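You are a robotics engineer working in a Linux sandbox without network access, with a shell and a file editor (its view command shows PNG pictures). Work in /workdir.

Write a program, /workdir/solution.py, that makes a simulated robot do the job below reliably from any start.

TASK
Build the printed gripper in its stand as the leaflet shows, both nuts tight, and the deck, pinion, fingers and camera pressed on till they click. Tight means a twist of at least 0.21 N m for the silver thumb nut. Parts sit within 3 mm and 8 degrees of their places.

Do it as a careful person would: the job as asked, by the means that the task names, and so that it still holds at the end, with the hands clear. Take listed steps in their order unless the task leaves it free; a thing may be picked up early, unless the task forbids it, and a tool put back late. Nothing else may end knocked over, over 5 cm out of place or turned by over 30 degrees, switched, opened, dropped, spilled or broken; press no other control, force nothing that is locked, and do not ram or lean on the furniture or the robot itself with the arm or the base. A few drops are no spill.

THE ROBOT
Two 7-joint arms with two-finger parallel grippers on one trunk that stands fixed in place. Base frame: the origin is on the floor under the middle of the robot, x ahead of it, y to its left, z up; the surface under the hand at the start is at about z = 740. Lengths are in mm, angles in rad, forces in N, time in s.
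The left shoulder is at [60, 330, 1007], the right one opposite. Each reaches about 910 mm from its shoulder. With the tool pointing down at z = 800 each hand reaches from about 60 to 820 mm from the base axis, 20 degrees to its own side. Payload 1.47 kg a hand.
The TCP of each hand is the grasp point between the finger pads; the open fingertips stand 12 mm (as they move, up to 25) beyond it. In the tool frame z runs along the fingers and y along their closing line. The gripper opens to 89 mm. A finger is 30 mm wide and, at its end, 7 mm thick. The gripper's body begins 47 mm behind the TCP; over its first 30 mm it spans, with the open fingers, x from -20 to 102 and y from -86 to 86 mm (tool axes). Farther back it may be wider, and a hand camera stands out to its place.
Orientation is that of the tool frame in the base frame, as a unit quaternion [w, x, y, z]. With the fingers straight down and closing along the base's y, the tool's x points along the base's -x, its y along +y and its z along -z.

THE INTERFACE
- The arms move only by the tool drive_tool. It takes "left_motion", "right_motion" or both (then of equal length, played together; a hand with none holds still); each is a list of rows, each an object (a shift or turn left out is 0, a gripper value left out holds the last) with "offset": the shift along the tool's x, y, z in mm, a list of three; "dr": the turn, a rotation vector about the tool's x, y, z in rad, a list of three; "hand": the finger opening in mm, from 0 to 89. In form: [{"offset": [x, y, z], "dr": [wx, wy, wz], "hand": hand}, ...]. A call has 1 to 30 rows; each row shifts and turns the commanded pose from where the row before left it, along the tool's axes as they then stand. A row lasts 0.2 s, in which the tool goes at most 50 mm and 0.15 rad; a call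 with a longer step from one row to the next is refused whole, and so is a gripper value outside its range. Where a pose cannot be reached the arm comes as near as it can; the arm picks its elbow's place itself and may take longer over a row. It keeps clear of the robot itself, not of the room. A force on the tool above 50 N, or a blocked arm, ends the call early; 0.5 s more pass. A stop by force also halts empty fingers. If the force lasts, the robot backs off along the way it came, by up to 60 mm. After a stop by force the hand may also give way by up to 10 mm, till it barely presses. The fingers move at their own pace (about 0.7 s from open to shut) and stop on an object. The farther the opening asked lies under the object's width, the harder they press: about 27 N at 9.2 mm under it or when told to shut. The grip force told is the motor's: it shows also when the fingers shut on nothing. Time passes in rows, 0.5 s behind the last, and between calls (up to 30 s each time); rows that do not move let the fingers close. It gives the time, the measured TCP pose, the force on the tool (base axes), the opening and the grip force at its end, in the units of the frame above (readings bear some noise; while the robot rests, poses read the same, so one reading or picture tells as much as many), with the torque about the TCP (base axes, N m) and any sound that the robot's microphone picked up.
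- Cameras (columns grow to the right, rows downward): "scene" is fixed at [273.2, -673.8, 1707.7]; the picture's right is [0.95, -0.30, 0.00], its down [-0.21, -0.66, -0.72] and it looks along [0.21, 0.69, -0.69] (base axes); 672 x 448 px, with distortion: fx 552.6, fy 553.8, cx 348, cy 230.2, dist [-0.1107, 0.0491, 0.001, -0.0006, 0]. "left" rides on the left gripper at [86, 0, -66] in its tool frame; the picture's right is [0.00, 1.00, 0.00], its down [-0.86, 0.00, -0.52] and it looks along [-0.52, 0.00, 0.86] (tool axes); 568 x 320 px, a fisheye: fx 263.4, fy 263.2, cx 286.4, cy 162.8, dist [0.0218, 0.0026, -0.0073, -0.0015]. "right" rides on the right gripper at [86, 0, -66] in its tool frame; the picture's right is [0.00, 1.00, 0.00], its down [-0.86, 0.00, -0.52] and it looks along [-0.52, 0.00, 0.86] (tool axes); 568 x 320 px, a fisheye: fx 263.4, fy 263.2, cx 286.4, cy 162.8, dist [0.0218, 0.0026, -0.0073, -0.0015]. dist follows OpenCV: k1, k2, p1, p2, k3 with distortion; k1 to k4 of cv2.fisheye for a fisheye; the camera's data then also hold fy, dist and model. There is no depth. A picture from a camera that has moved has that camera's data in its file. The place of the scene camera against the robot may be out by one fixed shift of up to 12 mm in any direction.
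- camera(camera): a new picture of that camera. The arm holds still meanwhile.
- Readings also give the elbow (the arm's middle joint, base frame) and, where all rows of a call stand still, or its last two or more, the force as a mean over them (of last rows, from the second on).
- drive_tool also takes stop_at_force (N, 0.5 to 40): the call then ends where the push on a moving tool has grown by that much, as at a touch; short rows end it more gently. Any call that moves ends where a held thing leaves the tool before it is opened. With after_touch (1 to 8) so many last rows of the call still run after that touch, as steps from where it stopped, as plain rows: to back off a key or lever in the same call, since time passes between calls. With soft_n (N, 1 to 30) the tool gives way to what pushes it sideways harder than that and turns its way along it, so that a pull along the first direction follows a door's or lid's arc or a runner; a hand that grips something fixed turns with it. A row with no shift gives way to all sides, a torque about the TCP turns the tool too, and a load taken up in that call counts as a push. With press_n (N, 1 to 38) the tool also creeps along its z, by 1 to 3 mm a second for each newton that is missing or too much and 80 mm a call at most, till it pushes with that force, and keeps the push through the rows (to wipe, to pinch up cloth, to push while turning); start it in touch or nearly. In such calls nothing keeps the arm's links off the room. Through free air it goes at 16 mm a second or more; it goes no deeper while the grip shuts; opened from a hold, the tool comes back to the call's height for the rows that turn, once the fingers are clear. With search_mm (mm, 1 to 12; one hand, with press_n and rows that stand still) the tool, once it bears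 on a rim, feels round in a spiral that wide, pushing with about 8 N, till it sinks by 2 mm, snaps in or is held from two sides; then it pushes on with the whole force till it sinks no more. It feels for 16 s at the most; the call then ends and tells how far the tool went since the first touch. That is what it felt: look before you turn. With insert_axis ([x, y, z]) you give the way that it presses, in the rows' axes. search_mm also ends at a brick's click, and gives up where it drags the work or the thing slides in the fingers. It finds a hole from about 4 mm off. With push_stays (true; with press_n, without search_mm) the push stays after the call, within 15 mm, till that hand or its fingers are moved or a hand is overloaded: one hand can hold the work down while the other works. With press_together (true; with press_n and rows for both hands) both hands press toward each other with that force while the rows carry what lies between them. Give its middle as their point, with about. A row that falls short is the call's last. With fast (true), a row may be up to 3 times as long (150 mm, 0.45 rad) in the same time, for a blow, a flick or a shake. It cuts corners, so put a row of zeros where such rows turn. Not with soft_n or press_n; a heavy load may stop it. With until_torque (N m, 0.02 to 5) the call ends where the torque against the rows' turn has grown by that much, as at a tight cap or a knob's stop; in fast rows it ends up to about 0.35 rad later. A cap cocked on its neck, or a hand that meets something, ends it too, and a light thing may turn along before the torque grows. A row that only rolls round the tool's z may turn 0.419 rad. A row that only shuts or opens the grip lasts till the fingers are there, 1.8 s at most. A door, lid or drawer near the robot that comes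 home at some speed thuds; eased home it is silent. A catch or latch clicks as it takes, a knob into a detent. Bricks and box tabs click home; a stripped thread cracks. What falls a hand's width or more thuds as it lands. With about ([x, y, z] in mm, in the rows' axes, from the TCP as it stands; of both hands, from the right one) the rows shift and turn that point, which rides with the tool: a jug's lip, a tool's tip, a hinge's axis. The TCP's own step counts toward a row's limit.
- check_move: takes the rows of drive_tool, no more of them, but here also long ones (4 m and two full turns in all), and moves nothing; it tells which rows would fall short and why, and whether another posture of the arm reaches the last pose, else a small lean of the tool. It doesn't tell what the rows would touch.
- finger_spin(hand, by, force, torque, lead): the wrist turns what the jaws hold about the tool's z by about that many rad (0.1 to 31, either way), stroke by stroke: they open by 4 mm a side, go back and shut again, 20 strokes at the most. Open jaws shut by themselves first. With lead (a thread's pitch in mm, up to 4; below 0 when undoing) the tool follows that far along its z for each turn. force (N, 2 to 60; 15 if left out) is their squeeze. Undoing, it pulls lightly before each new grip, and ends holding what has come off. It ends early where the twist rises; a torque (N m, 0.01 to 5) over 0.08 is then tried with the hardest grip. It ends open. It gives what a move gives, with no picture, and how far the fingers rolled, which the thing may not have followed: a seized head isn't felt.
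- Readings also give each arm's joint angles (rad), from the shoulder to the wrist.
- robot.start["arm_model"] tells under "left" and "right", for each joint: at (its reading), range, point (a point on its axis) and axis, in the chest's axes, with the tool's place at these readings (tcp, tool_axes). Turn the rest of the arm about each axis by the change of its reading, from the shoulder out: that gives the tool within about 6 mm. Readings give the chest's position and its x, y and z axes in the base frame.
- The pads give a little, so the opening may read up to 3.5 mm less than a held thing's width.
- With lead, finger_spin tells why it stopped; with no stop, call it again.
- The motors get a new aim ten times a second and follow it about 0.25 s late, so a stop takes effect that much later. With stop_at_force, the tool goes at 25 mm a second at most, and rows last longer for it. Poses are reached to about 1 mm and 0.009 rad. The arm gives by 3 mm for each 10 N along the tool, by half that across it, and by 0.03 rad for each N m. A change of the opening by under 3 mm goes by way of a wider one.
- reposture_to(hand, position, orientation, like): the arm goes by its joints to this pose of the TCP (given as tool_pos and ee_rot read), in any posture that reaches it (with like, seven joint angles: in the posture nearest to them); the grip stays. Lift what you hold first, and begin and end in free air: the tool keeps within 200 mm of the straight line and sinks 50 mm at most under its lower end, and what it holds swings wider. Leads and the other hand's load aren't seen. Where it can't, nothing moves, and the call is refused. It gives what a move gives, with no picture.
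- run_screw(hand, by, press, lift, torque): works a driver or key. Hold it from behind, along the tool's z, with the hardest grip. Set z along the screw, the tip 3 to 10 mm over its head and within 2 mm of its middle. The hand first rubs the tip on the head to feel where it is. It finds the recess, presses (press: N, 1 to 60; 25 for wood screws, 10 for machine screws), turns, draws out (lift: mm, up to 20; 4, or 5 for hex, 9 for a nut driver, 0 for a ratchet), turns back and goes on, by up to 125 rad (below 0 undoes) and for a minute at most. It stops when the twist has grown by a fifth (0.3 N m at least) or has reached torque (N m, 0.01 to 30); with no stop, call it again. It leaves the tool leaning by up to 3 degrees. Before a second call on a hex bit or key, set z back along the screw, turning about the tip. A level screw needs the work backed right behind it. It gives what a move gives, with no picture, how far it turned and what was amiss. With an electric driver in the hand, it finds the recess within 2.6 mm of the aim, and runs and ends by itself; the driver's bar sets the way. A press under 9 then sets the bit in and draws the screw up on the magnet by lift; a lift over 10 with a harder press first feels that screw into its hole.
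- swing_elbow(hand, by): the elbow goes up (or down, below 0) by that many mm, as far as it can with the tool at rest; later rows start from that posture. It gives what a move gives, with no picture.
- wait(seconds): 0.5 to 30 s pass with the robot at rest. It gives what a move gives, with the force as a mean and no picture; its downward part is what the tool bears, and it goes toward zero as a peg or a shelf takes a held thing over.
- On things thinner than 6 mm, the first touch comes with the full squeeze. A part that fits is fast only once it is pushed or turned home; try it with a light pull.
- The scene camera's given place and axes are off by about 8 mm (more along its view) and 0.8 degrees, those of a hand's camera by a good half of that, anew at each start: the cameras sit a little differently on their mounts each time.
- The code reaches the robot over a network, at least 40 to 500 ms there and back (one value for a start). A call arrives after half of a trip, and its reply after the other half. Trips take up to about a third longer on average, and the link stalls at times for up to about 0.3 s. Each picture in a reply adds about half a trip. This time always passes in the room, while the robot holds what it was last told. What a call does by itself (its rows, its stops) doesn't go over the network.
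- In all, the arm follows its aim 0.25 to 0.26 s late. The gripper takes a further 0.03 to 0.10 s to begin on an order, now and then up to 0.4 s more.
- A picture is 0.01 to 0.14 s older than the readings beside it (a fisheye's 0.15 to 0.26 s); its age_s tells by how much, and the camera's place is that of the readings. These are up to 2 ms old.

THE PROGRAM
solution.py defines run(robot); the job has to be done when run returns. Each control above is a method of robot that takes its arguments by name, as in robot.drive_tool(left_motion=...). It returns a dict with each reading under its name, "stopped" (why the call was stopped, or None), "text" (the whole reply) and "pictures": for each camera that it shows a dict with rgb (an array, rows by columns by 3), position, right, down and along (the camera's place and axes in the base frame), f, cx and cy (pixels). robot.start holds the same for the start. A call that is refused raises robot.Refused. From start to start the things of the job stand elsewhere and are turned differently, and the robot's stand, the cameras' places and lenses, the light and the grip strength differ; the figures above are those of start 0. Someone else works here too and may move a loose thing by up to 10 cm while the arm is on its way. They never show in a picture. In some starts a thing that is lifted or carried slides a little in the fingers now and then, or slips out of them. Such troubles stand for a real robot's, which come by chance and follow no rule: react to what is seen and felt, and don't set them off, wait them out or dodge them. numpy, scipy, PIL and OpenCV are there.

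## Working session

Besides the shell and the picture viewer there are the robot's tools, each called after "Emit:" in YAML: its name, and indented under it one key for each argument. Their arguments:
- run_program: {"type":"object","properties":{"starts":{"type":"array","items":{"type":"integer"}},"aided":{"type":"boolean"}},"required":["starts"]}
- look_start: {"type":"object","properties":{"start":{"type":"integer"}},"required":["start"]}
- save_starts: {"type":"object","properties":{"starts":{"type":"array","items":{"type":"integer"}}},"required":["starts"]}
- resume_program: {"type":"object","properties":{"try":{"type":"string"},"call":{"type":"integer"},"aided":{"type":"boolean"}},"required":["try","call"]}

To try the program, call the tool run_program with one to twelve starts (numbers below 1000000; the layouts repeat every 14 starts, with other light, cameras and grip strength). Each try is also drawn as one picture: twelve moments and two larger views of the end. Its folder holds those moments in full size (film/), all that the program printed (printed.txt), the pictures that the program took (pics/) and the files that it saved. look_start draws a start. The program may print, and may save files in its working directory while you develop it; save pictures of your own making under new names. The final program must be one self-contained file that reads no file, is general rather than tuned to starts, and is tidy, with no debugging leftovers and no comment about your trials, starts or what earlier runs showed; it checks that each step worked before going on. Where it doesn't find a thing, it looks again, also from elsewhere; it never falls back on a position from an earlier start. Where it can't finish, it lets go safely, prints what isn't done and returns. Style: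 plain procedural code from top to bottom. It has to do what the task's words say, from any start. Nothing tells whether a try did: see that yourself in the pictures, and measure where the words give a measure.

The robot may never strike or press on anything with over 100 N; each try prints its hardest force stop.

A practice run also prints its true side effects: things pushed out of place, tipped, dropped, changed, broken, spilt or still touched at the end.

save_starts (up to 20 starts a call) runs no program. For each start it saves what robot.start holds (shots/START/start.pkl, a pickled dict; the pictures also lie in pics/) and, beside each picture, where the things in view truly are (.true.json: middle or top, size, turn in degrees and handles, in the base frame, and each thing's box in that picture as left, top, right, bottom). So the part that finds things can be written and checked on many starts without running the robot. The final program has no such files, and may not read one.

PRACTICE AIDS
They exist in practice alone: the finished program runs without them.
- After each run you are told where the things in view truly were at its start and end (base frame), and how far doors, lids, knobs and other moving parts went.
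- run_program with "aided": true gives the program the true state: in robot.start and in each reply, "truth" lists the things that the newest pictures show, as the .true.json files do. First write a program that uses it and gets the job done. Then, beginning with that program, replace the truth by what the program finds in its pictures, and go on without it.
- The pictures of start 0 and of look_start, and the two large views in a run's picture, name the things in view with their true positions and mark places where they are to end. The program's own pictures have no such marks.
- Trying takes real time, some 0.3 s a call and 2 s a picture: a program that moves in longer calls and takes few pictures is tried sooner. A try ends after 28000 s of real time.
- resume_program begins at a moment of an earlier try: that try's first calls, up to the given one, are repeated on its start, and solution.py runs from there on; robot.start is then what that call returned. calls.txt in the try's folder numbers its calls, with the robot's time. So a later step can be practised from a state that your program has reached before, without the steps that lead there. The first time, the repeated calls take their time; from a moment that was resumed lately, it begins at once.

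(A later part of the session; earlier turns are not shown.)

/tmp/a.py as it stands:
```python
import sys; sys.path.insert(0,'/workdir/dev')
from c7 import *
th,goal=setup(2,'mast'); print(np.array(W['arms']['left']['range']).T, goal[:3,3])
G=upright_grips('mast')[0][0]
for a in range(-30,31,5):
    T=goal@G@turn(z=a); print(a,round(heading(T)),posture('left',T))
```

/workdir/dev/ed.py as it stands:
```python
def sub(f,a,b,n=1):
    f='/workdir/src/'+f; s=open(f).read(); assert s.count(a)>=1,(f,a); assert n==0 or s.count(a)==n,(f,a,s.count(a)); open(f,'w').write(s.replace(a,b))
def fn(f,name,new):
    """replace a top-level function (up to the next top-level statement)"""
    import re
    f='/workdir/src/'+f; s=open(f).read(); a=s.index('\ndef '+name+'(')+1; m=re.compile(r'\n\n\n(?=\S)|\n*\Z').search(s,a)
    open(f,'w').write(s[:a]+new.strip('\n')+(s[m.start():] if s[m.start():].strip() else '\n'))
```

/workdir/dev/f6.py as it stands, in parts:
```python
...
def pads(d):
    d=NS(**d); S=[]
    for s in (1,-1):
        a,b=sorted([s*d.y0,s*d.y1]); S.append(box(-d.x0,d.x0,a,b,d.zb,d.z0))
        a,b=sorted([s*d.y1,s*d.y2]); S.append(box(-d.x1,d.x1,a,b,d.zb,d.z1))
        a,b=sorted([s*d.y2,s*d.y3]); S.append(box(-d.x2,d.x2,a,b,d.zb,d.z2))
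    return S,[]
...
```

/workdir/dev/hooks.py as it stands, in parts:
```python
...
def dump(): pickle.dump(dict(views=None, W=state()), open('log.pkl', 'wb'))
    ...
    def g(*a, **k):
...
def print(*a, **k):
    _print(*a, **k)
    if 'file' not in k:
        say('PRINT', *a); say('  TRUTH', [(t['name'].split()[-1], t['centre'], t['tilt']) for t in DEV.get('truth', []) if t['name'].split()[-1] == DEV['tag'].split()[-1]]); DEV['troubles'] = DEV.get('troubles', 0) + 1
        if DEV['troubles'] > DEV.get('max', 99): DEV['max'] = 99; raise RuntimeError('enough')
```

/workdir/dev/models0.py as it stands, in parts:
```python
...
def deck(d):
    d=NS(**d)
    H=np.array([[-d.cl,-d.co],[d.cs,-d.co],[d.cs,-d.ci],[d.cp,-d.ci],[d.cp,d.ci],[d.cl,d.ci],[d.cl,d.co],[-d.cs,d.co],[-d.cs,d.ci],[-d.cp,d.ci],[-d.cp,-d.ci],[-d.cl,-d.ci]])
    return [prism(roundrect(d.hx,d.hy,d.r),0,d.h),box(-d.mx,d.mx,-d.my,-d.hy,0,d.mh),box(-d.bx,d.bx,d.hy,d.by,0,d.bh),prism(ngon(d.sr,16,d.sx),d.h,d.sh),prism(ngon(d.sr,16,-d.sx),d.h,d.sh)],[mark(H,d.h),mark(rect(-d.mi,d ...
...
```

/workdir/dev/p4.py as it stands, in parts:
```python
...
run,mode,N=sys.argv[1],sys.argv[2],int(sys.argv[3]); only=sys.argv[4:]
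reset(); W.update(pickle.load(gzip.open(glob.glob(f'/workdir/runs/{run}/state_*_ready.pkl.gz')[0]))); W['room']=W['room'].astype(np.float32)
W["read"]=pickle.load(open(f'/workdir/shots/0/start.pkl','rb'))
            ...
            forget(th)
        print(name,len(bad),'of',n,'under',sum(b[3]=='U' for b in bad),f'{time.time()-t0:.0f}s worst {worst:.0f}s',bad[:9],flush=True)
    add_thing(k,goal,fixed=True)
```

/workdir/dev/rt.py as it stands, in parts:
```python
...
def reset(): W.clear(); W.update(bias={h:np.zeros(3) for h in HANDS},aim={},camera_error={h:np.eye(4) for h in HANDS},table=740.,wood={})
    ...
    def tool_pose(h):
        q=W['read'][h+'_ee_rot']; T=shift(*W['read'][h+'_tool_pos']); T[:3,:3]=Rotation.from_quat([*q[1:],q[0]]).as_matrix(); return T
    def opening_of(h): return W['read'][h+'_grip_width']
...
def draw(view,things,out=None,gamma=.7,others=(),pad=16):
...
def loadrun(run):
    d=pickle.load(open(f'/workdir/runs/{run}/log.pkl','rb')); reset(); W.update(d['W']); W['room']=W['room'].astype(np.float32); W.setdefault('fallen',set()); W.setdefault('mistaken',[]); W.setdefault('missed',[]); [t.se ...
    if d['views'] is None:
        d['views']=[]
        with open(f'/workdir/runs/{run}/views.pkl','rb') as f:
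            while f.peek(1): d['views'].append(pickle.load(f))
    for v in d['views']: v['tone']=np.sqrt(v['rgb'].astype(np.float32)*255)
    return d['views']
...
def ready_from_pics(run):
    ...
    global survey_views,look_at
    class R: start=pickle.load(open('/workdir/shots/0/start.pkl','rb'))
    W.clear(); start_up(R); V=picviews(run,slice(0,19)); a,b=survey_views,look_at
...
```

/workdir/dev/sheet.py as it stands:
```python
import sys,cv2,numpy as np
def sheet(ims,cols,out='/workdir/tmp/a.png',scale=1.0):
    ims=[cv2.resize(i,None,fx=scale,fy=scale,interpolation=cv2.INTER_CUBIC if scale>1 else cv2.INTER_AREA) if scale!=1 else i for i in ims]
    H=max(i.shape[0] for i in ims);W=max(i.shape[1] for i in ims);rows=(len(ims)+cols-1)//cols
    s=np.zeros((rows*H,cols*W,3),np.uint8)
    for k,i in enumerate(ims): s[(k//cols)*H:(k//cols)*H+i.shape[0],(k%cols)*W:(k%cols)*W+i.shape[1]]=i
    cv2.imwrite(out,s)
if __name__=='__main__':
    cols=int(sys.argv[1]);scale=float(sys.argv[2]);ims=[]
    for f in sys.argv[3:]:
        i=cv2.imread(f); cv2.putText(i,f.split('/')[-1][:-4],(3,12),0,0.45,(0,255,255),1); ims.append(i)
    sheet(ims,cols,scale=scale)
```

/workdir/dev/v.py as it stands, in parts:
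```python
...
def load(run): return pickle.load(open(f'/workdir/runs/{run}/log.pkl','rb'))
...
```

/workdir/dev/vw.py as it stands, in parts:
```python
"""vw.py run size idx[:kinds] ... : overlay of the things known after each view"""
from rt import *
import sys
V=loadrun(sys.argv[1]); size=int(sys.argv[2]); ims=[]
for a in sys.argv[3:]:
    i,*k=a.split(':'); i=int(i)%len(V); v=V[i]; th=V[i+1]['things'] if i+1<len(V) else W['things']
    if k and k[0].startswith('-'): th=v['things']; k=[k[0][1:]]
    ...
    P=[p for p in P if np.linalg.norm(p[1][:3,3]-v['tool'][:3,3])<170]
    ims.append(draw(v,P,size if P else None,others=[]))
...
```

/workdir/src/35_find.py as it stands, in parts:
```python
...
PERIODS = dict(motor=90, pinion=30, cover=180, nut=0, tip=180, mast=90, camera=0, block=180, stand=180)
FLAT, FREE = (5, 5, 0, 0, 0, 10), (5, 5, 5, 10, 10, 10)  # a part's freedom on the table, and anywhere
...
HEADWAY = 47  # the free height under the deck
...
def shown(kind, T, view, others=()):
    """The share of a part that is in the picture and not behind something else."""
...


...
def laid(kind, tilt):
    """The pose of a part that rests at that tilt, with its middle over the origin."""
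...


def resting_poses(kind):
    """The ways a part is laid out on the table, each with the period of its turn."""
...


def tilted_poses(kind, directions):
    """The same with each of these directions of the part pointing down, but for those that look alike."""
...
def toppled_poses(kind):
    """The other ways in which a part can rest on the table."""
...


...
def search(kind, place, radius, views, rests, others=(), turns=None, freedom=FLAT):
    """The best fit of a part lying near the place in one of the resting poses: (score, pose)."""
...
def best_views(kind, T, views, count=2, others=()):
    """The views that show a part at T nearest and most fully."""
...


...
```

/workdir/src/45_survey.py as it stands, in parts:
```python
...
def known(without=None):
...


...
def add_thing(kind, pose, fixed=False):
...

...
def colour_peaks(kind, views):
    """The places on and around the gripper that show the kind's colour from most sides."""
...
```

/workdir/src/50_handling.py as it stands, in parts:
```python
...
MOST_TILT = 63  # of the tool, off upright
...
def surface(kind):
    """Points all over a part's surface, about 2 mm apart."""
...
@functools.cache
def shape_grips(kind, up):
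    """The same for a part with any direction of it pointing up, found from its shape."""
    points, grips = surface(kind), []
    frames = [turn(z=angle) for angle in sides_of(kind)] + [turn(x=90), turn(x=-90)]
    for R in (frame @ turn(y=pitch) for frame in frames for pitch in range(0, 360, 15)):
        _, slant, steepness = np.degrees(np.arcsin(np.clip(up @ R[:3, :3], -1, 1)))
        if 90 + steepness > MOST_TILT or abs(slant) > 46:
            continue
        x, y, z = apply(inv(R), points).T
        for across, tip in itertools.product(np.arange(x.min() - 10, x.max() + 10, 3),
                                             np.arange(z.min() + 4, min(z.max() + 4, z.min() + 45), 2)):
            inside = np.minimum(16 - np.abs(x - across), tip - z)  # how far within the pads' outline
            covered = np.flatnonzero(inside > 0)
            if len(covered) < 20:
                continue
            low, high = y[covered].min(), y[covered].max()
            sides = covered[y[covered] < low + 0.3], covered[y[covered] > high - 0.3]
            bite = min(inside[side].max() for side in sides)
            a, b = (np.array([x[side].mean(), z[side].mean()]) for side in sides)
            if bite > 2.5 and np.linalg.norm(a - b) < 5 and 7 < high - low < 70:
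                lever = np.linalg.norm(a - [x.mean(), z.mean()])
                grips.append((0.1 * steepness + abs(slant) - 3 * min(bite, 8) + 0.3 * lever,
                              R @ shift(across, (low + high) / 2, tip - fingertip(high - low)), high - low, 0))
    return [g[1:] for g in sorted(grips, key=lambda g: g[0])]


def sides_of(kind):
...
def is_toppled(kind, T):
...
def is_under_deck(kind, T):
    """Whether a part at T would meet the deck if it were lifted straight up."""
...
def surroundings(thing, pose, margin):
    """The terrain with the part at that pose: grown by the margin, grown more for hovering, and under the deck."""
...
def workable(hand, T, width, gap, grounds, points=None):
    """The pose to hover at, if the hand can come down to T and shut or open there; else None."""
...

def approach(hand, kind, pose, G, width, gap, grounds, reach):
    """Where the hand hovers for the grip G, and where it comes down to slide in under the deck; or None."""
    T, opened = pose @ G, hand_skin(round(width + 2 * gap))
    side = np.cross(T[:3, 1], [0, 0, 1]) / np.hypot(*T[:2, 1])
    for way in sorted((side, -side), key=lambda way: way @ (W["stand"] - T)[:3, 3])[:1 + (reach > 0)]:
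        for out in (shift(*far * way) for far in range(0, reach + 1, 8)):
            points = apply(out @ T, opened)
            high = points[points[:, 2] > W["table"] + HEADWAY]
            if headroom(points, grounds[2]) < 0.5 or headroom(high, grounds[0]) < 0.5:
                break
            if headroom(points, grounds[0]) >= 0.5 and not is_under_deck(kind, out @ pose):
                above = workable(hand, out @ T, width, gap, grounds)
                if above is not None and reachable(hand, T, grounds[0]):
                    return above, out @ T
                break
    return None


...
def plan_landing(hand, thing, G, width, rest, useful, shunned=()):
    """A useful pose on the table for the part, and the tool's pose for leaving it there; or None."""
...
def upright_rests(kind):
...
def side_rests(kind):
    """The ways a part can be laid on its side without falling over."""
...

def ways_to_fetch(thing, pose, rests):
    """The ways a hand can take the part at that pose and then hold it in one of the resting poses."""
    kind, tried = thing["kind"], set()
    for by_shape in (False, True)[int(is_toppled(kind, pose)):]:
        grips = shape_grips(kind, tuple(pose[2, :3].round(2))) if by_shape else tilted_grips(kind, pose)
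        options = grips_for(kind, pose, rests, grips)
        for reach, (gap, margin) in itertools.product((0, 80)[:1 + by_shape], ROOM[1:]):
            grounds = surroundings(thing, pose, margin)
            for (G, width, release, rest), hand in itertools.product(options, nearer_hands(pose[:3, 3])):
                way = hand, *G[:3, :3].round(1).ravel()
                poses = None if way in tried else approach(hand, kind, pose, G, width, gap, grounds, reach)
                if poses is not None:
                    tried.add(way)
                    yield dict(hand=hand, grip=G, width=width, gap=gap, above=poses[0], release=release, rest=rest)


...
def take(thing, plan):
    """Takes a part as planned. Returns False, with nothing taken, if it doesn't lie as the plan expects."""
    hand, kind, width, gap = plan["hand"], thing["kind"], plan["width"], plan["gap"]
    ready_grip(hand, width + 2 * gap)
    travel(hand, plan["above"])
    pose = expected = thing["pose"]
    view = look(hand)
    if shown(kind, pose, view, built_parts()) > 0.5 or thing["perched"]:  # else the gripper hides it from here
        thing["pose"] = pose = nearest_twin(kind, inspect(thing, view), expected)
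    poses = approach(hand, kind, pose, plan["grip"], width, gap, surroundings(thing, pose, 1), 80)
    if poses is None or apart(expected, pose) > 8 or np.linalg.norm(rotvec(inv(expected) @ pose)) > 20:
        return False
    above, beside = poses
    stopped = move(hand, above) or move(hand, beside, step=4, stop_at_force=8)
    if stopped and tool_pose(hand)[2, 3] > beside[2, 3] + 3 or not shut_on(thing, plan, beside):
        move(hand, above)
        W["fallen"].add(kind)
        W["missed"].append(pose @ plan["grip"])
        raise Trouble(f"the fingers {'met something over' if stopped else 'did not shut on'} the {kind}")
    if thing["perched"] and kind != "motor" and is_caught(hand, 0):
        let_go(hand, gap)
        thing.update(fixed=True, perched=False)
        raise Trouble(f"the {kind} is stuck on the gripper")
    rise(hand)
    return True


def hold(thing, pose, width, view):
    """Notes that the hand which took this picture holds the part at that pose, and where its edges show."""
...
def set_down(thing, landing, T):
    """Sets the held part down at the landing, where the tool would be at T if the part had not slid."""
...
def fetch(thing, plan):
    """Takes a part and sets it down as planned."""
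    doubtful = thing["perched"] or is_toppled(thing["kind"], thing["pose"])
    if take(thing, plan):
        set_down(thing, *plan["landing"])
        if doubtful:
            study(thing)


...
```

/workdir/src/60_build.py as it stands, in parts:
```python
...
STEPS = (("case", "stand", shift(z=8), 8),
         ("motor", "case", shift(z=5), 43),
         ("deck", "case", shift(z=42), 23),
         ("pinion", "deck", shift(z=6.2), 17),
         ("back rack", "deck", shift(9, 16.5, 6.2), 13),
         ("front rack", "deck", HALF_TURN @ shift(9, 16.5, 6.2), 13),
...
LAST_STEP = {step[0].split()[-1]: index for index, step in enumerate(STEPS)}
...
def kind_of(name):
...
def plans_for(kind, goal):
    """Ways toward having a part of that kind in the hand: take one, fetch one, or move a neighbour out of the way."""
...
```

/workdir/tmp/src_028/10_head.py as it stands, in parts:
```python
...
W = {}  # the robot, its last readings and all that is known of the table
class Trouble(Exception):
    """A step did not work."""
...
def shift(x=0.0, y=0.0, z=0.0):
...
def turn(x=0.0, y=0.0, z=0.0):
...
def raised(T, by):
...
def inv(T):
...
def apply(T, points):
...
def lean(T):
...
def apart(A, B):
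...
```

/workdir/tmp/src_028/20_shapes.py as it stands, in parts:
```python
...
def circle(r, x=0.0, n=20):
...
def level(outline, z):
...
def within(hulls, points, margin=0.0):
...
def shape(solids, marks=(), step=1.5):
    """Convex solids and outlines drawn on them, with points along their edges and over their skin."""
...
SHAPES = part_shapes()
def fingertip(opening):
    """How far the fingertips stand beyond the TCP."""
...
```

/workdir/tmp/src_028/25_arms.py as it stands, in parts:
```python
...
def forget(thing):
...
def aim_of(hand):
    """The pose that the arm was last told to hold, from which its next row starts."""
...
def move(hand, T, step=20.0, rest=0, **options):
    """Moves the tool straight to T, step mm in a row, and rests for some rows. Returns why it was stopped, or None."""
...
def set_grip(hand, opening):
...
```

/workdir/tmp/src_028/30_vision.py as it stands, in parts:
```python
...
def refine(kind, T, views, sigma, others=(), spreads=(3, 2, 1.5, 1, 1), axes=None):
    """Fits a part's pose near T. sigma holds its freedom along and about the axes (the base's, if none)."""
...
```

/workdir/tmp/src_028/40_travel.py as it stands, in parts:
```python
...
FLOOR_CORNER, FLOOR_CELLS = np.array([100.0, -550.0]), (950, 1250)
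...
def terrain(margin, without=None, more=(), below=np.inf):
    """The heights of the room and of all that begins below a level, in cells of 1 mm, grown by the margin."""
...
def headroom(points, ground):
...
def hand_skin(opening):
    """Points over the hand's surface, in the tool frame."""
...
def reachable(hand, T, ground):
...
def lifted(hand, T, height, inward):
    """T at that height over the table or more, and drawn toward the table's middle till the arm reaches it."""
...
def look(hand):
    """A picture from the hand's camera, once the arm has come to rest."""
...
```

```bash
cd /workdir; sed -n '/===== right tip/,$p' runs/029_start45/dev.txt | grep -E "plan_fetch|study|PRINT|SLI|inspect|LOST|TRUTH|fallen" | cut -c1-200 | head -12; grep HID runs/029_start45/dev.txt; grep -B1 find_fallen runs/029_start45/dev.txt | head -2; grep -B1 -E "study cover|find_fallen" runs/029_start112/dev.txt | grep picture | head
```

```text
[513] inspect tip 0.76 [491. 151.] lean 0 moved 0.2
[539] PRINT left tip: no tip was seen
[539]   TRUTH [('tip', [603.0, 121.0, 868.0], 2), ('tip', [574.0, 93.0, 760.0], 90)]
[585] study tip 3s 0.17 [ 579. -230.  752.] lean 90 TRUE [([603.0, 121.0, 868.0], 2), ([574.0, 93.0, 760.0], 90)]
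[605] find_fallen 30s [] TRUE [([603.0, 121.0, 868.0], 2), ([574.0, 93.0, 760.0], 90)]
[605] PRINT left tip: no tip was seen
[605]   TRUTH [('tip', [603.0, 121.0, 868.0], 2), ('tip', [574.0, 93.0, 760.0], 90)]
[651] study tip 3s 0.19 [ 668. -234.  753.] lean 180 TRUE [([603.0, 121.0, 868.0], 2), ([574.0, 93.0, 760.0], 90)]
[671] find_fallen 31s [] TRUE [([603.0, 121.0, 868.0], 2), ([574.0, 93.0, 760.0], 90)]
[671] PRINT left tip: no tip was seen
[671]   TRUTH [('tip', [603.0, 121.0, 868.0], 2), ('tip', [574.0, 93.0, 760.0], 90)]
[725] find_fallen 29s [] TRUE [([603.0, 121.0, 868.0], 2), ([574.0, 93.0, 760.0], 90)]
[148] HIDDEN nut [-76. -30.   0.  -0.  -0. 180.]
[157] HIDE the fingers did not shut on the tip
[230] HIDDEN tip [ 67. -20.   8.  58.  76. -58.]
[605]   picture 130:left tip
[605] find_fallen 30s [] TRUE [([603.0, 121.0, 868.0], 2), ([574.0, 93.0, 760.0], 90)]
[301]   picture 70:cover
[358]   picture 84:cover
```

```bash
cd /workdir; cat > dev/q5.py <<'E'
import glob,re
for f in sorted(glob.glob('/workdir/runs/*/dev.txt')):
    L=open(f).read().split('\n')
    for i,l in enumerate(L):
        if 'LOST' in l and 'slipped' in l:
            k=re.search(r'the (\w+) slipped',l)[1]
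            nxt=next((m.split('TRUE')[1] for m in L[i:i+200] if 'TRUE' in m and (f'study {k}' in m or 'find_fallen' in m)),'')
            print(f.split('/')[-2],k,l.split()[2][:5],re.findall(r'\[[^\]]*\]',l)[1],nxt.replace('.0',''))
E
python3 dev/q5.py; grep -h slipped runs/02[67]*/printed.txt | sort | uniq -c; grep -h SLID runs/02*/dev.txt | awk '{k=$3; $1=$2=$3=""; print k, $0}' | sed -E 's/ +/ /g' | sort | awk '{c[$1]++; s[$1]=s[$1] " " substr($0,length($1)+1)} END{for(k in c) print k,c[k],substr(s[k],1,330)}'; cd dev; python3 vw.py 029_start112 460 82:cover 83:cover 84:cover
```

```text
020_start5 tip drive [329.9, 291.1, 999.1] 
021_start12 case drive [501.4, 310.8, 845.2]  [([502, 310, 764], 0)]
021_start12 deck repos [440.7, 345.0, 867.8]  [([617, 380, 755], 0)]
021_start3 cover repos [367.9, -115.1, 835.4]  [([366, -139, 742], 0)]
021_start3 deck drive [719.4, 295.1, 823.0]  [([733, 332, 755], 0)]
021_start3 rack repos [582.7, 198.7, 875.4]  [([572, 262, 759], 0), ([622, 130, 815], 0)]
021_start9 deck drive [373.9, -163.8, 832.6]  [([371, -122, 755], 0)]
021_start9 finger repos [591.3, 162.8, 937.3]  [([542, 66, 748], 113), ([614, 112, 847], 1)]
021_start9 mast repos [459.4, 20.3, 869.8]  [([465, 73, 746], 90)]
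022_start22 pinion repos [601.3, 8.2, 845.8]  [([695, 272, 751], 0)]
022_start22 cover repos [451.9, 13.9, 848.6]  [([437, 11, 746], 3)]
022_start22 cover repos [500.0, 31.8, 856.9]  [([499, -22, 742], 0)]
023_start22 mast repos [559.6, 240.0, 897.3]  [([550, 170, 746], 90)]
023_start25 case repos [600.3, 161.7, 855.5]  [([565, 176, 764], 0)]
024_start39 case repos [620.3, 153.7, 854.6]  [([579, 158, 764], 0)]
024_start39 rack repos [492.7, 195.0, 874.7]  [([417, 357, 746], 90), ([672, 130, 815], 0)]
024_start39 rack repos [603.2, 95.8, 871.3]  [([471, -51, 746], 90), ([672, 130, 815], 0)]
024_start40 deck repos [325.5, 338.9, 836.1]  [([387, 341, 755], 0)]
024_start40 tip repos [533.1, 99.7, 899.3]  [([604, 120, 868], 2), ([423, 111, 749], 90)]
024_start40 mast repos [329.3, 289.4, 999.3]  [([663, -31, 746], 90)]
028_start47 case repos [587.8, 143.9, 855.5]  [([432, 128, 762], 90)]
029_start110 finger drive [328.7, 289.0, 998.4]  [([791, -203, 753], 90), ([615, 112, 848], 0)]
029_start110 finger drive [329.3, 289.1, 999.4]  [([462, -30, 753], 90), ([615, 112, 848], 0)]
029_start112 cover drive [370.1, -219.6, 833.3]  [([373, -220, 742], 0)]
029_start112 cover repos [602.2, 131.8, 886.3]  [([554, 84, 750], 17)]
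029_start49 deck repos [614.9, 142.0, 860.8]  [([643, 276, 758], 2)]
      1 back rack: the rack slipped out of the fingers
      1 board: the board slipped out of the fingers
      1 front rack: the camera slipped out of the fingers
      1 left finger: the finger slipped out of the fingers
      1 motor: the motor slipped out of the fingers
camera 1   [ 0. -0. -5.6 0. -0. 0. ]
pinion 7   [ 0. -0.1 -1.4 -0.1 -0. 0. ]  [ 0. -0.2 0.9 0. 0. 0. ]  [ 0. -0.3 -6.3 0.1 0. -0. ]  [ 0. 0. 0.9 0.1 -0. -0.1]  [ 0. 0. 1.1 -0. -0. 0. ]  [-0. 0. -2. 0. -0. -0.]  [-0. 0. -2.1 -0. 0. 0.1]
finger 10   [ 0. -0.1 4.6 0.2 -0. 0.2]  [ 0. -1.2 -1.3 -0.4 0. 0.5]  [ 0.9 0. -0.7 0. 1.8 -0. ]  [ 3.5 -0.1 2.3 0.1 -1.3 -0.1]  [-0. 0.3 1.9 -0.1 0. 0.2]  [-0.2 -0.1 1. -0.1 2.5 0.1]  [-0.2 0. 0.1 -0. 2.3 0. ]  [-0.5 0. 2.3 0. -2.3 0.2]  [-2.7 0. 2. 0. 17.3 -0.1]  [-4.9 -0.1 3.9 0.4 0.6 0.3]
nut 9   [ -1.2 0.3 0.8 0. -15.8 0. ]  [ 0. -0.4 -0.9 0. -0. 0. ]  [ 0. 0.3 -1.7 0.1 0. -0. ]  [ 0. 0.4 -1.2 0. -0. -0. ]  [-0. -0.1 -1.5 -0. 0. -0. ]  [-0. 0.2 -0.9 0.1 -0. 0. ]  [-0.7 -0.7 0.1 0.1 -2.8 0. ]  [-1. 0.4 0.7 -0. -2.8 -0. ]  [-1.9 -0. 0.9 0. -2.6 -0. ]
board 13   [ 0. -0. 2. 0. -0. 0.1]  [ 0.5 0.1 -0.4 -0. 7. -0.1]  [ 2.3 -0.1 3.3 0.1 -2.4 -0.1]  [-0. -0. 4.1 -0.1 0. 0.1]  [-0. 0. 1.5 0. -0. -0.1]  [-0. 0. 2.6 0. -0. -0. ]  [-0.2 0. 0.8 0.1 2. -0.2]  [-0.5 -0. 0.6 -0.1 7.6 0.1]  [-0.5 0.1 1.1 -0. 7.5 -0.2]  [-0.6 -0. 0.8 -0.1 8.7 -0. ]  [-0.7 0. 1.3 0. 8.9 -0. ]  [-0.9 -0. 1.3 0. 3.2 -
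tip 13   [ 0. -0. -1.1 0. -0. -0. ]  [ 0. -0.1 -1.2 -0. 0. -0.1]  [ 0. 0.1 -3.1 -0. 0. 0.1]  [ 0. 0.4 -2. 0. -0. 0.1]  [ 0.5 0.5 -0.9 0.1 1.9 0. ]  [-0. -0.1 -1.8 -0. -0. -0. ]  [-0. -0.8 -2.2 -0.1 -0. -0. ]  [-0.7 0.1 0.4 0. 2.2 0. ]  [-0.7 0.3 0.4 0. 2. 0.1]  [-1.1 -0.1 0.7 -0. 2.8 -0. ]  [-2.9 0.3 3.7 0.1 -0. -0.1]  [-3.1 0.1 2.4 0.
motor 1   [ 0. -0. 4.3 -0.1 -0. 0.2]
deck 2   [ 0.3 0. -0.8 0.3 -5.3 0.1]  [-0.5 -0. -0.1 0.1 2.1 -0. ]
IN 13   camera True 8 tilt 15  camera True 8 tilt 15  finger True 16 tilt 60  mast True 24 tilt 30  nut True 16 tilt 0  nut True 8 tilt 15  pinion True 16 tilt 0  pinion True 16 tilt 15  rack False 24 tilt 2  rack False 24 tilt 2  rack False 24 tilt 2  rack True 24 tilt 2  tip True 16 tilt 15
mast 5   [ 0. 0. -1.4 0. -0. 0.1]  [-0. -0.4 -1.4 -0.5 -0. 0.2]  [-1.3 0. 1. -0. -1.4 0. ]  [-3.4 0.2 2.3 0.1 -0.5 -0. ]  [-3.9 0.1 2.5 -0.1 -0.3 0.1]
case 3   [ 0. -0.2 2.6 0.1 0. 0.3]  [-0. -0. 4.6 0.3 -0. -0.1]  [-0. 0.1 3.8 0.2 0. 0.2]
rack 6   [ 0. -0.2 1.4 -0.1 0. -0. ]  [ 1.4 0.1 -1. 0. -1.3 -0. ]  [-0. -0.1 2.1 -0.1 -0. -0. ]  [-0. -0.2 2.2 -0. -0. -0.1]  [-2.4 -0.2 -1. -0.1 1.6 0.2]  [-6.2 1. -0.1 0. 18.1 0.4]
cover 6   [ 0.1 -0. -0.1 0. -0.8 -0. ]  [ 0.1 -0. -0.2 0.1 -0.9 -0.1]  [ 0.1 0. -0.1 0. -0.9 -0.1]  [ 0.1 0.1 2.5 0.3 -4.2 -0. ]  [-0. -0.7 -0.2 0.3 0. -0.5]  [-0. -0.7 -1.5 0.3 0. -0.1]
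```

View /workdir/tmp/o.png

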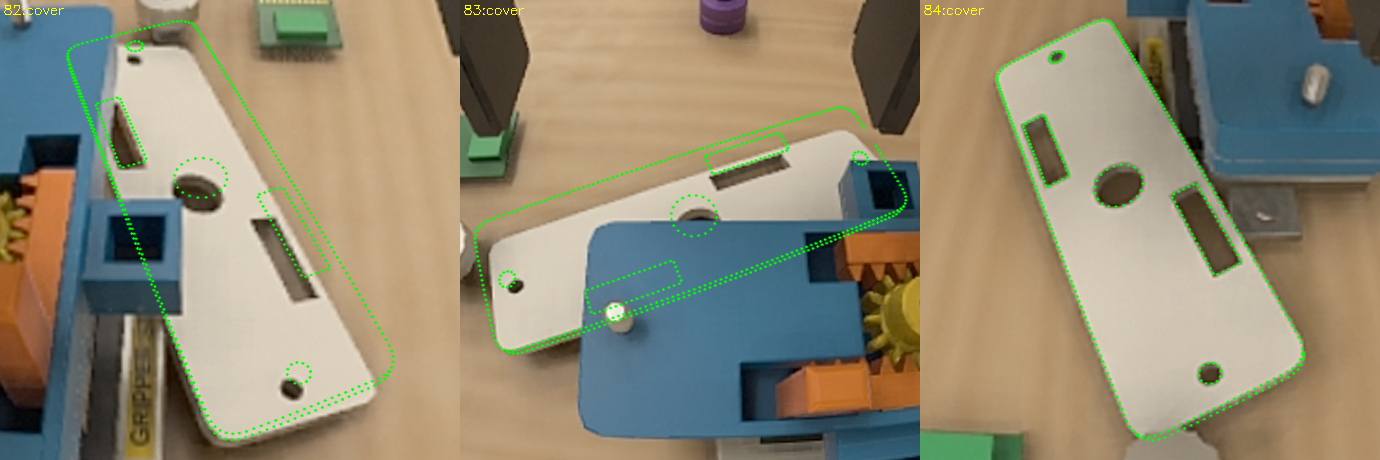

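```bash
cd /workdir/dev; cat > p5.py <<'E'
"""share of settled drop poses near the assembly without a plan. args: run low|top N steps..."""
from rt import *
import rt,sys,gzip,time
run,mode,N=sys.argv[1],sys.argv[2],int(sys.argv[3]); only=sys.argv[4:]
reset(); W.update(pickle.load(gzip.open(glob.glob(f'/workdir/runs/{run}/state_*_ready.pkl.gz')[0]))); W['room']=W['room'].astype(np.float32); W['missed']=[]
W["read"]=pickle.load(open(f'/workdir/shots/0/start.pkl','rb'))
W['things']=[t for t in W['things'] if t['fixed']]; P=dict(stand=W['stand'])
def settle(k,T,g,rng):
    pts=surface(k); c=SHAPES[k]['skin'].mean(0)
    def put(T): return raised(T,-headroom(apply(T,pts),g))
    T=put(T)
    for s in [4]*250+[1.5]*150+[0.4]*80:
        m=apply(T,c); U=put(shift(*m)@shift(*rng.normal(0,s*0.05,2))@turn(*rng.normal(0,s,2))@shift(*-m)@T)
        if -2<apply(U,c)[2]-m[2]<-1e-4: T=U
    return T
for name,on,off,_ in STEPS:
    P[name]=goal=P[on]@off; k=kind_of(name); rng=np.random.default_rng(1)
    if name.replace(' ','') in only or not only and LAST_STEP[k]==[s[0] for s in STEPS].index(name):
        f=f'/workdir/tmp/drops_{run}_{mode}_{k}.pkl'; poses=pickle.load(open(f,'rb')) if os.path.exists(f) else []
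        rests=[r[0] for r in toppled_poses(k)[:4]+resting_poses(k)[:1]*(6 if k=='deck' else 1)]; g=terrain(1,below=W['table']+HEADWAY if mode=='low' else np.inf); rng=np.random.default_rng(len(poses))
        while len(poses)<N:
            R=SHAPES[k]['size'].max()/2*(mode=='low'); T=W['stand']@shift(rng.uniform(-80-R,80+R),rng.uniform(-40-R*.8,40+R*.8)*(1 if mode=='low' else .6))@turn(z=rng.uniform(0,360))@rests[rng.integers(len(rests))]
            T=settle(k,T,g,rng); pts=apply(T,SHAPES[k]['skin']); low=pts[:,2].min()-W['table']
            if any(within(SHAPES[kk]['hulls'],apply(inv(U),pts),0).any() for kk,U in known()) or (low>18)==(mode=='low'): continue
            s=apply(T,surface(k)); i,j=(s[:,:2]-FLOOR_CORNER+.5).astype(int).T; touch=s[s[:,2]-g[i,j]<1][:,:2].astype(np.float32)
            if cv2.pointPolygonTest(cv2.convexHull(touch),pts.mean(0)[:2].tolist(),True)<-1.5: continue
            poses.append(T)
        pickle.dump(poses,open(f,'wb')); bad=[]; t0=time.time(); worst=0; rough=0
        for n,T in enumerate(poses[:N]):
            th=add_thing(k,T); th['perched']=apply(T,SHAPES[k]['corners'])[:,2].min()>W['table']+2; t=time.time()
            p=next((p for p in itertools.islice(plans_for(k,goal),1 if th['perched'] else 2) if p[1]),None); worst=max(worst,time.time()-t)
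            if p is None: bad.append((n,*apply(inv(W['stand'])@T,SHAPES[k]['middle']).round().astype(int).tolist(),'L%d'%round(lean(T))))
            else: rough+=p[1].get('rough',0)
            forget(th)
        print(name,len(bad),'of',N,'rough',rough,f'{time.time()-t0:.0f}s worst {worst:.0f}s',str(bad[:6]).replace(' ','').replace("'",''),flush=True)
    W['built'][name]=add_thing(k,goal,fixed=True)
E
timeout 570 python3 p5.py 029_start112 low 16 > /tmp/low.txt 2>&1 & timeout 570 python3 p5.py 029_start112 top 12 > /tmp/top.txt 2>&1; wait; cat /tmp/low.txt; echo; cat /tmp/top.txt
```

```text
case 0 of 16 rough 0 27s worst 5s []
motor 0 of 16 rough 0 23s worst 5s []
deck 0 of 16 rough 0 22s worst 7s []
pinion 5 of 16 rough 0 156s worst 22s [(2,53,2,18,L14),(5,63,-22,12,L117),(10,69,5,16,L114),(11,52,14,20,L29),(13,-61,-21,12,L117)]
front rack 1 of 16 rough 0 52s worst 7s [(10,-45,17,14,L153)]
cover 9 of 16 rough 0 23s worst 2s [(0,45,-49,11,L20),(1,-92,48,2,L0),(3,21,53,11,L19),(4,-78,106,9,L15),(6,106,26,11,L16),(10,-14,-64,11,L18)]
left nut 5 of 16 rough 0 135s worst 15s [(1,-50,31,22,L151),(4,50,2,19,L0),(6,-62,39,11,L65),(12,69,5,16,L65),(13,49,13,19,L0)]
```

```bash
cd /workdir/dev; cp -r ../src ../tmp/src_029; cat > /tmp/e4.py <<'E'
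from ed import *
fn('40_travel.py','headroom','''
def heights_over(points, ground):
    i, j = np.clip(points[:, :2] - FLOOR_CORNER + 0.5, 0, np.subtract(FLOOR_CELLS, 1)).astype(int).T
    return points[:, 2] - ground[i, j]


def headroom(points, ground):
    return np.min(heights_over(points, ground), initial=np.inf)
''')
fn('50_handling.py','shape_grips','''
def shape_grips(kind, up, rough):
    """The same for a part with any direction of it pointing up, found from its shape.

    Rough grips close level on whatever sticks out, so the part may turn between the pads.
    """
    points, grips = surface(kind), []
    frames = [turn(z=angle) for angle in sides_of(kind)] + [turn(x=90), turn(x=-90)]
    if rough:
        tilt = turn(*Rotation.align_vectors([up], [(0, 0, 1)])[0].as_rotvec(degrees=True))
        frames = [tilt @ turn(z=angle) for angle in np.arange(0, 360, 22.5)]
    for R in (frame @ turn(y=pitch) for frame in frames for pitch in range(0, 360, 15)):
        _, slant, steepness = np.degrees(np.arcsin(np.clip(up @ R[:3, :3], -1, 1)))
        if 90 + steepness > MOST_TILT or abs(slant) > 46:
            continue
        x, y, z = apply(inv(R), points).T
        for across, tip in itertools.product(np.arange(x.min() - 10, x.max() + 10, 3),
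                                             np.arange(z.min() + 4, min(z.max() + 4, z.min() + 45), 2)):
            inside = np.minimum(16 - np.abs(x - across), tip - z)  # how far within the pads' outline
            covered = np.flatnonzero(inside > 0)
            if len(covered) < 20:
                continue
            low, high = y[covered].min(), y[covered].max()
            give, skew = (1.5, 0.5 * (high - low)) if rough else (0.3, 5)
            sides = covered[y[covered] < low + give], covered[y[covered] > high - give]
            bite = min(inside[side].max() for side in sides)
            a, b = (np.array([x[side].mean(), z[side].mean()]) for side in sides)
            if bite > 2.5 and np.linalg.norm(a - b) < skew and 7 < high - low < 70:
                lever = np.linalg.norm(a - [x.mean(), z.mean()])
                cost = 0.1 * steepness + abs(slant) - 3 * min(bite, 8) + 0.3 * lever + rough * np.linalg.norm(a - b)
                grips.append((cost, R @ shift(across, (low + high) / 2, tip - fingertip(high - low)), high - low, 0))
    return [g[1:] for g in sorted(grips, key=lambda g: g[0])]
''')
fn('50_handling.py','approach','''
def is_blocked(points, ground, low_ground):
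    """Whether these points meet anything, given that there is room under the deck."""
    return min(headroom(points, low_ground), headroom(points[points[:, 2] > W["table"] + HEADWAY], ground)) < 0.5


def way_in(hand, T, width, gap, grounds, reach):
    """Where the hand hovers for a grip at T, and where it comes down to slide in under the deck; or None."""
    opened, side = hand_skin(round(width + 2 * gap)), np.cross(T[:3, 1], [0, 0, 1]) / np.hypot(*T[:2, 1])
    for way in sorted((side, -side), key=lambda way: way @ (W["stand"] - T)[:3, 3])[:1 + (reach > 0)]:
        for beside in (shift(*far * way) @ T for far in range(0, reach + 1, 8)):
            if is_blocked(apply(beside, opened), grounds[0], grounds[2]):
                break
            if headroom(apply(beside, opened), grounds[0]) >= 0.5:
                above = workable(hand, beside, width, gap, grounds)
                if above is not None and reachable(hand, T, grounds[0]):
                    return above, beside
                break
    return None


def way_out(hand, thing, pose, T, width):
    """Where the hand at T draws the part to, so that it can lift it clear of the deck; or None."""
    ground, low_ground = terrain(1, thing), terrain(1, thing, below=W["table"] + HEADWAY)
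    fingers, skin = apply(T, hand_skin(round(width))), apply(pose, SHAPES[thing["kind"]]["skin"])
    ways, buried = level(circle(1, n=12), 0), np.sum(heights_over(skin, low_ground) < -2)
    for far in range(0, 121, 8):
        ways = [way for way in ways if not is_blocked(fingers + far * way, ground, low_ground)
                and np.sum(heights_over(skin + far * way, low_ground) < -2) <= buried]
        for out in (shift(*far * way) for way in ways[:None if far else 1]):
            if (headroom(apply(out, fingers), ground) >= 0.5 and not is_under_deck(thing["kind"], out @ pose)
                    and (not far or all(reachable(hand, raised(out @ T, z), ground) for z in (0, 70)))):
                return out @ T
    return None


def approach(hand, thing, pose, G, width, gap, grounds, reach=80):
    """Where the hand hovers for the grip G, where it comes down and where it goes up again; or None."""
    poses = way_in(hand, pose @ G, width, gap, grounds, reach)
    if poses is None:
        return None
    if apart(poses[1], pose @ G) < 1 and not is_under_deck(thing["kind"], pose):
        return *poses, pose @ G
    out = way_out(hand, thing, pose, pose @ G, width)
    return None if out is None else (*poses, out)
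''')
sub('50_handling.py','''def ways_to_fetch(thing, pose, rests):''','''def ways_to_fetch(thing, pose, rests, rough=False):''')
sub('50_handling.py','''[int(is_toppled(kind, pose)):]''','''[int(rough or is_toppled(kind, pose)):]''')
sub('50_handling.py','''.round(2))) if by_shape''','''.round(2)), rough) if by_shape''')
sub('50_handling.py','''else approach(hand, kind, pose''','''else approach(hand, thing, pose''')
fn('50_handling.py','plan_fetch','''
def is_awkward(thing):
    return thing["perched"] or is_toppled(thing["kind"], thing["pose"]) or is_under_deck(thing["kind"], thing["pose"])


def plan_fetch(thing, useful, shunned=()):
    """How either hand takes the part as it lies and sets it down where it is of use; or None.

    A toppled part that can't be set upright at once is first laid on its side, or just taken into the open.
    """
    kind, pose = thing["kind"], thing["pose"]
    into_the_open = [laid(kind, shift(*-pose[:3, 3]) @ pose)], lambda P: apart(P, pose) > 40
    stages = [(upright_rests(kind), useful, False)]
    if is_toppled(kind, pose):
        stages += [(side_rests(kind), lambda P: any(ways_to_fetch(thing, P, upright_rests(kind))), False),
                   (*into_the_open, False)]
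    if is_awkward(thing):
        stages += [(*into_the_open, True)]
    for rests, test, rough in stages:
        for plan in itertools.islice(ways_to_fetch(thing, pose, rests, rough), 8):
            landing = plan_landing(plan["hand"], thing, plan["release"], plan["width"], plan["rest"], test, shunned)
            if landing is not None:
                return dict(plan, landing=landing, rough=rough)
    return None
''')
fn('50_handling.py','shut_on','''
def slide(hand, T, force):
    """Moves the lowered hand sideways to T. Tells whether it got there."""
    stopped = apart(aim_of(hand), T) > 1 and move(hand, T, step=3, stop_at_force=force)
    return not stopped or apart(tool_pose(hand), T) < 3


def shut_on(thing, plan, out):
    """Shuts the lowered hand on the part and draws it to where it can be lifted. Tells whether it holds it there."""
    hand, kind, width, T = plan["hand"], thing["kind"], plan["width"], aim_of(plan["hand"])
    set_grip(hand, 0 if plan.get("rough") else width - 10)
    width = max(opening_of(hand), 12) if plan.get("rough") else width
    if width - 6 < opening_of(hand) < width + 4:
        view = look(hand)
        freedom = (2, 2, 0, 0, 0, 4 * (PERIODS.get(kind) != 0))
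        hold(thing, refine(kind, thing["pose"], [view], freedom, known(thing))[0], width, view)
        if slide(hand, raised(out, 1.5), 10):
            return True
        slide(hand, T, 10)
        thing["hand"] = None
    set_grip(hand, plan["width"] + 2 * plan["gap"])
    return False
''')
sub('50_handling.py','''    poses = approach(hand, kind, pose, plan["grip"], width, gap, surroundings(thing, pose, 1), 80)
''','''    poses = approach(hand, thing, pose, plan["grip"], width, gap, surroundings(thing, pose, 1))
''')
sub('50_handling.py','''    above, beside = poses
    stopped = move(hand, above) or move(hand, beside, step=4, stop_at_force=8)
    if stopped and tool_pose(hand)[2, 3] > beside[2, 3] + 3 or not shut_on(thing, plan, beside):
        move(hand, above)
        W["fallen"].add(kind)
        W["missed"].append(pose @ plan["grip"])
        raise Trouble(f"the fingers {'met something over' if stopped else 'did not shut on'} the {kind}")
''','''    (above, beside, out), held = poses, False
    stopped = move(hand, above) or move(hand, beside, step=4, stop_at_force=8)
    lowered = not stopped or tool_pose(hand)[2, 3] < beside[2, 3] + 3
    try:
        held = lowered and slide(hand, pose @ plan["grip"], 5) and shut_on(thing, plan, out)
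    finally:
        if lowered and not held:  # back the way it came, also if the part slips out under the deck
            slide(hand, raised(beside, 1.5), 20)
    if not held:
        move(hand, above)
        W["fallen"].add(kind)
        W["missed"].append(pose @ plan["grip"])
        raise Trouble(f"the fingers {'did not get hold of' if lowered else 'met something over'} the {kind}")
''')
sub('50_handling.py','''    doubtful = thing["perched"] or is_toppled(thing["kind"], thing["pose"])
    if take(thing, plan):
        set_down(thing, *plan["landing"])
        if doubtful:
''','''    awkward = is_awkward(thing)
    if take(thing, plan):
        set_down(thing, *plan["landing"])
        if awkward:
''')
E
PYTHONPATH=. python3 /tmp/e4.py; timeout 570 python3 p5.py 029_start112 low 16 cover leftfinger lefttip board mast > /tmp/low.txt 2>&1 & timeout 570 python3 p5.py 029_start112 top 10 cover frontrack pinion leftnut leftfinger lefttip board mast camera > /tmp/top.txt 2>&1; wait; cat /tmp/low.txt; echo; cat /tmp/top.txt
```

```text
cover 0 of 16 rough 6 43s worst 7s []
left finger 0 of 16 rough 3 125s worst 36s []
left tip 2 of 16 rough 3 196s worst 43s [(4,51,2,23,L30),(11,48,13,21,L0)]
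board 5 of 16 rough 3 101s worst 20s [(0,-56,24,12,L62),(4,67,13,10,L71),(6,75,32,6,L75),(10,-53,13,14,L62),(12,-39,-22,28,L153)]
mast 1 of 16 rough 2 63s worst 17s [(5,59,4,12,L87)]

pinion 0 of 10 rough 0 26s worst 5s []
front rack 0 of 10 rough 0 12s worst 3s []
cover 0 of 10 rough 0 14s worst 2s []
left nut 0 of 10 rough 0 24s worst 6s []
left finger 0 of 10 rough 0 26s worst 10s []
left tip 0 of 10 rough 1 52s worst 30s []
board 0 of 10 rough 0 10s worst 5s []
mast 1 of 10 rough 0 34s worst 22s [(9,-44,18,80,L90)]
camera 0 of 10 rough 1 115s worst 43s []
```

```bash
cd /workdir/dev; cat > q6.py <<'E'
import rt
from rt import *
import time
V=loadrun('029_start45'); views=V[125:131]; W['things']=[dict(t) for t in views[0]['things']]; others=known(); W['read']=pickle.load(open('/workdir/shots/0/start.pkl','rb'))
print([p.round() for p in colour_peaks('tip',views)])
place=np.array([574,93,760.]); kind='tip'
directions = sorted((d for d in itertools.product((-1, 0, 1), repeat=3) if any(d)), key=np.linalg.norm)
tilts = tilted_poses(kind, [d / np.linalg.norm(d) for d in directions])
rests = [(raised(T, 20 - apply(T, SHAPES[kind]["middle"])[2]), period) for T, period in tilts]
near = best_views(kind, shift(*place[:2], W["table"]) @ rests[0][0], views, 3, others)
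s,T=search(kind, place, 10, near, rests, others, freedom=FREE); print(s,len(near),apply(T,SHAPES[kind]['middle']),lean(T),[round(shown(kind,T,v,others),2) for v in views])
sheet([draw(v,[(kind,T)],230,others=others,pad=70) for v in views],6,'/workdir/tmp/o.png')
E
python3 q6.py
```

```text
[array([494., 191., 878.]), array([617.,  23., 878.]), array([518., 191., 878.])]
0.6193301768897274 2 [575.7   91.61 760.18] 88.3570045885649 [np.float64(1.0), np.float64(0.35), np.float64(0.0), np.float64(0.0), np.float64(0.06), np.float64(1.0)]
```

View /workdir/tmp/o.png

```text
read_image /workdir/tmp/o.png failed: ret.returncode=1, ret.stderr=b'convert: the picture is 5112x480 pixels; each side may be at most 4096\n'
```

```bash
cd /workdir; ls; wc -l src/*.py; cat dev/drops.py; cat dev/go.sh; cat dev/build.sh
```

```text
__pycache__
dev
pics
runs
shots
solution.py
src
start0
tmp
    85 src/10_head.py
   145 src/20_shapes.py
   129 src/25_arms.py
   139 src/30_vision.py
   250 src/35_find.py
   177 src/40_travel.py
   218 src/45_survey.py
   521 src/50_handling.py
   401 src/60_build.py
  2065 total
DROPS = {
 42: {'hide': [('pinion', 92, -20, 0), ('rack', -8, -62, 0)]},
 43: {'hide': [('tip', -92, 22, 0), ('nut', 10, -59, 0)]},
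 44: {'hide': [('camera', -70, -38, 0), ('rack', 90, -30, 1)]},
 45: {'hide': [('nut', -76, -30, 0), ('tip', 70, -32, 1)]},
 46: {'hide': [('pinion', -68, 32, 0), ('mast', 85, -35, 1), ('tip', 4, -60, 0)]},
 47: {'hide': [('finger', -88, -42, 1), ('board', 85, -42, 0), ('camera', 15, 59, 0)]},
}
#!/bin/bash
# go.sh LAST [run checkpointname]  -> builds the dev program; prints the call to resume at
cd /workdir
R=None
if [ -n "$2" ]; then f=$(ls runs/$2/state_*_$3.pkl.gz | tail -1); R="'/workdir/$f'"; echo "resume $2 call $(basename $f | cut -d_ -f2)"; fi
sed -i "s|^RESUME = .*|RESUME = $R|; s|^LAST = .*|LAST = '$1'|" dev/x2.py
dev/build.sh x2.py
#!/bin/bash
# build.sh            -> final program
# build.sh a.py b.py  -> src + hooks + extra dev files
cd /workdir
if [ $# -eq 0 ]; then cat src/[0-9]*.py > solution.py; else (cat src/[0-9]*.py dev/hooks.py; for f in "$@"; do cat dev/$f; done) > solution.py; fi
python3 -m py_compile solution.py && wc -l solution.py
```

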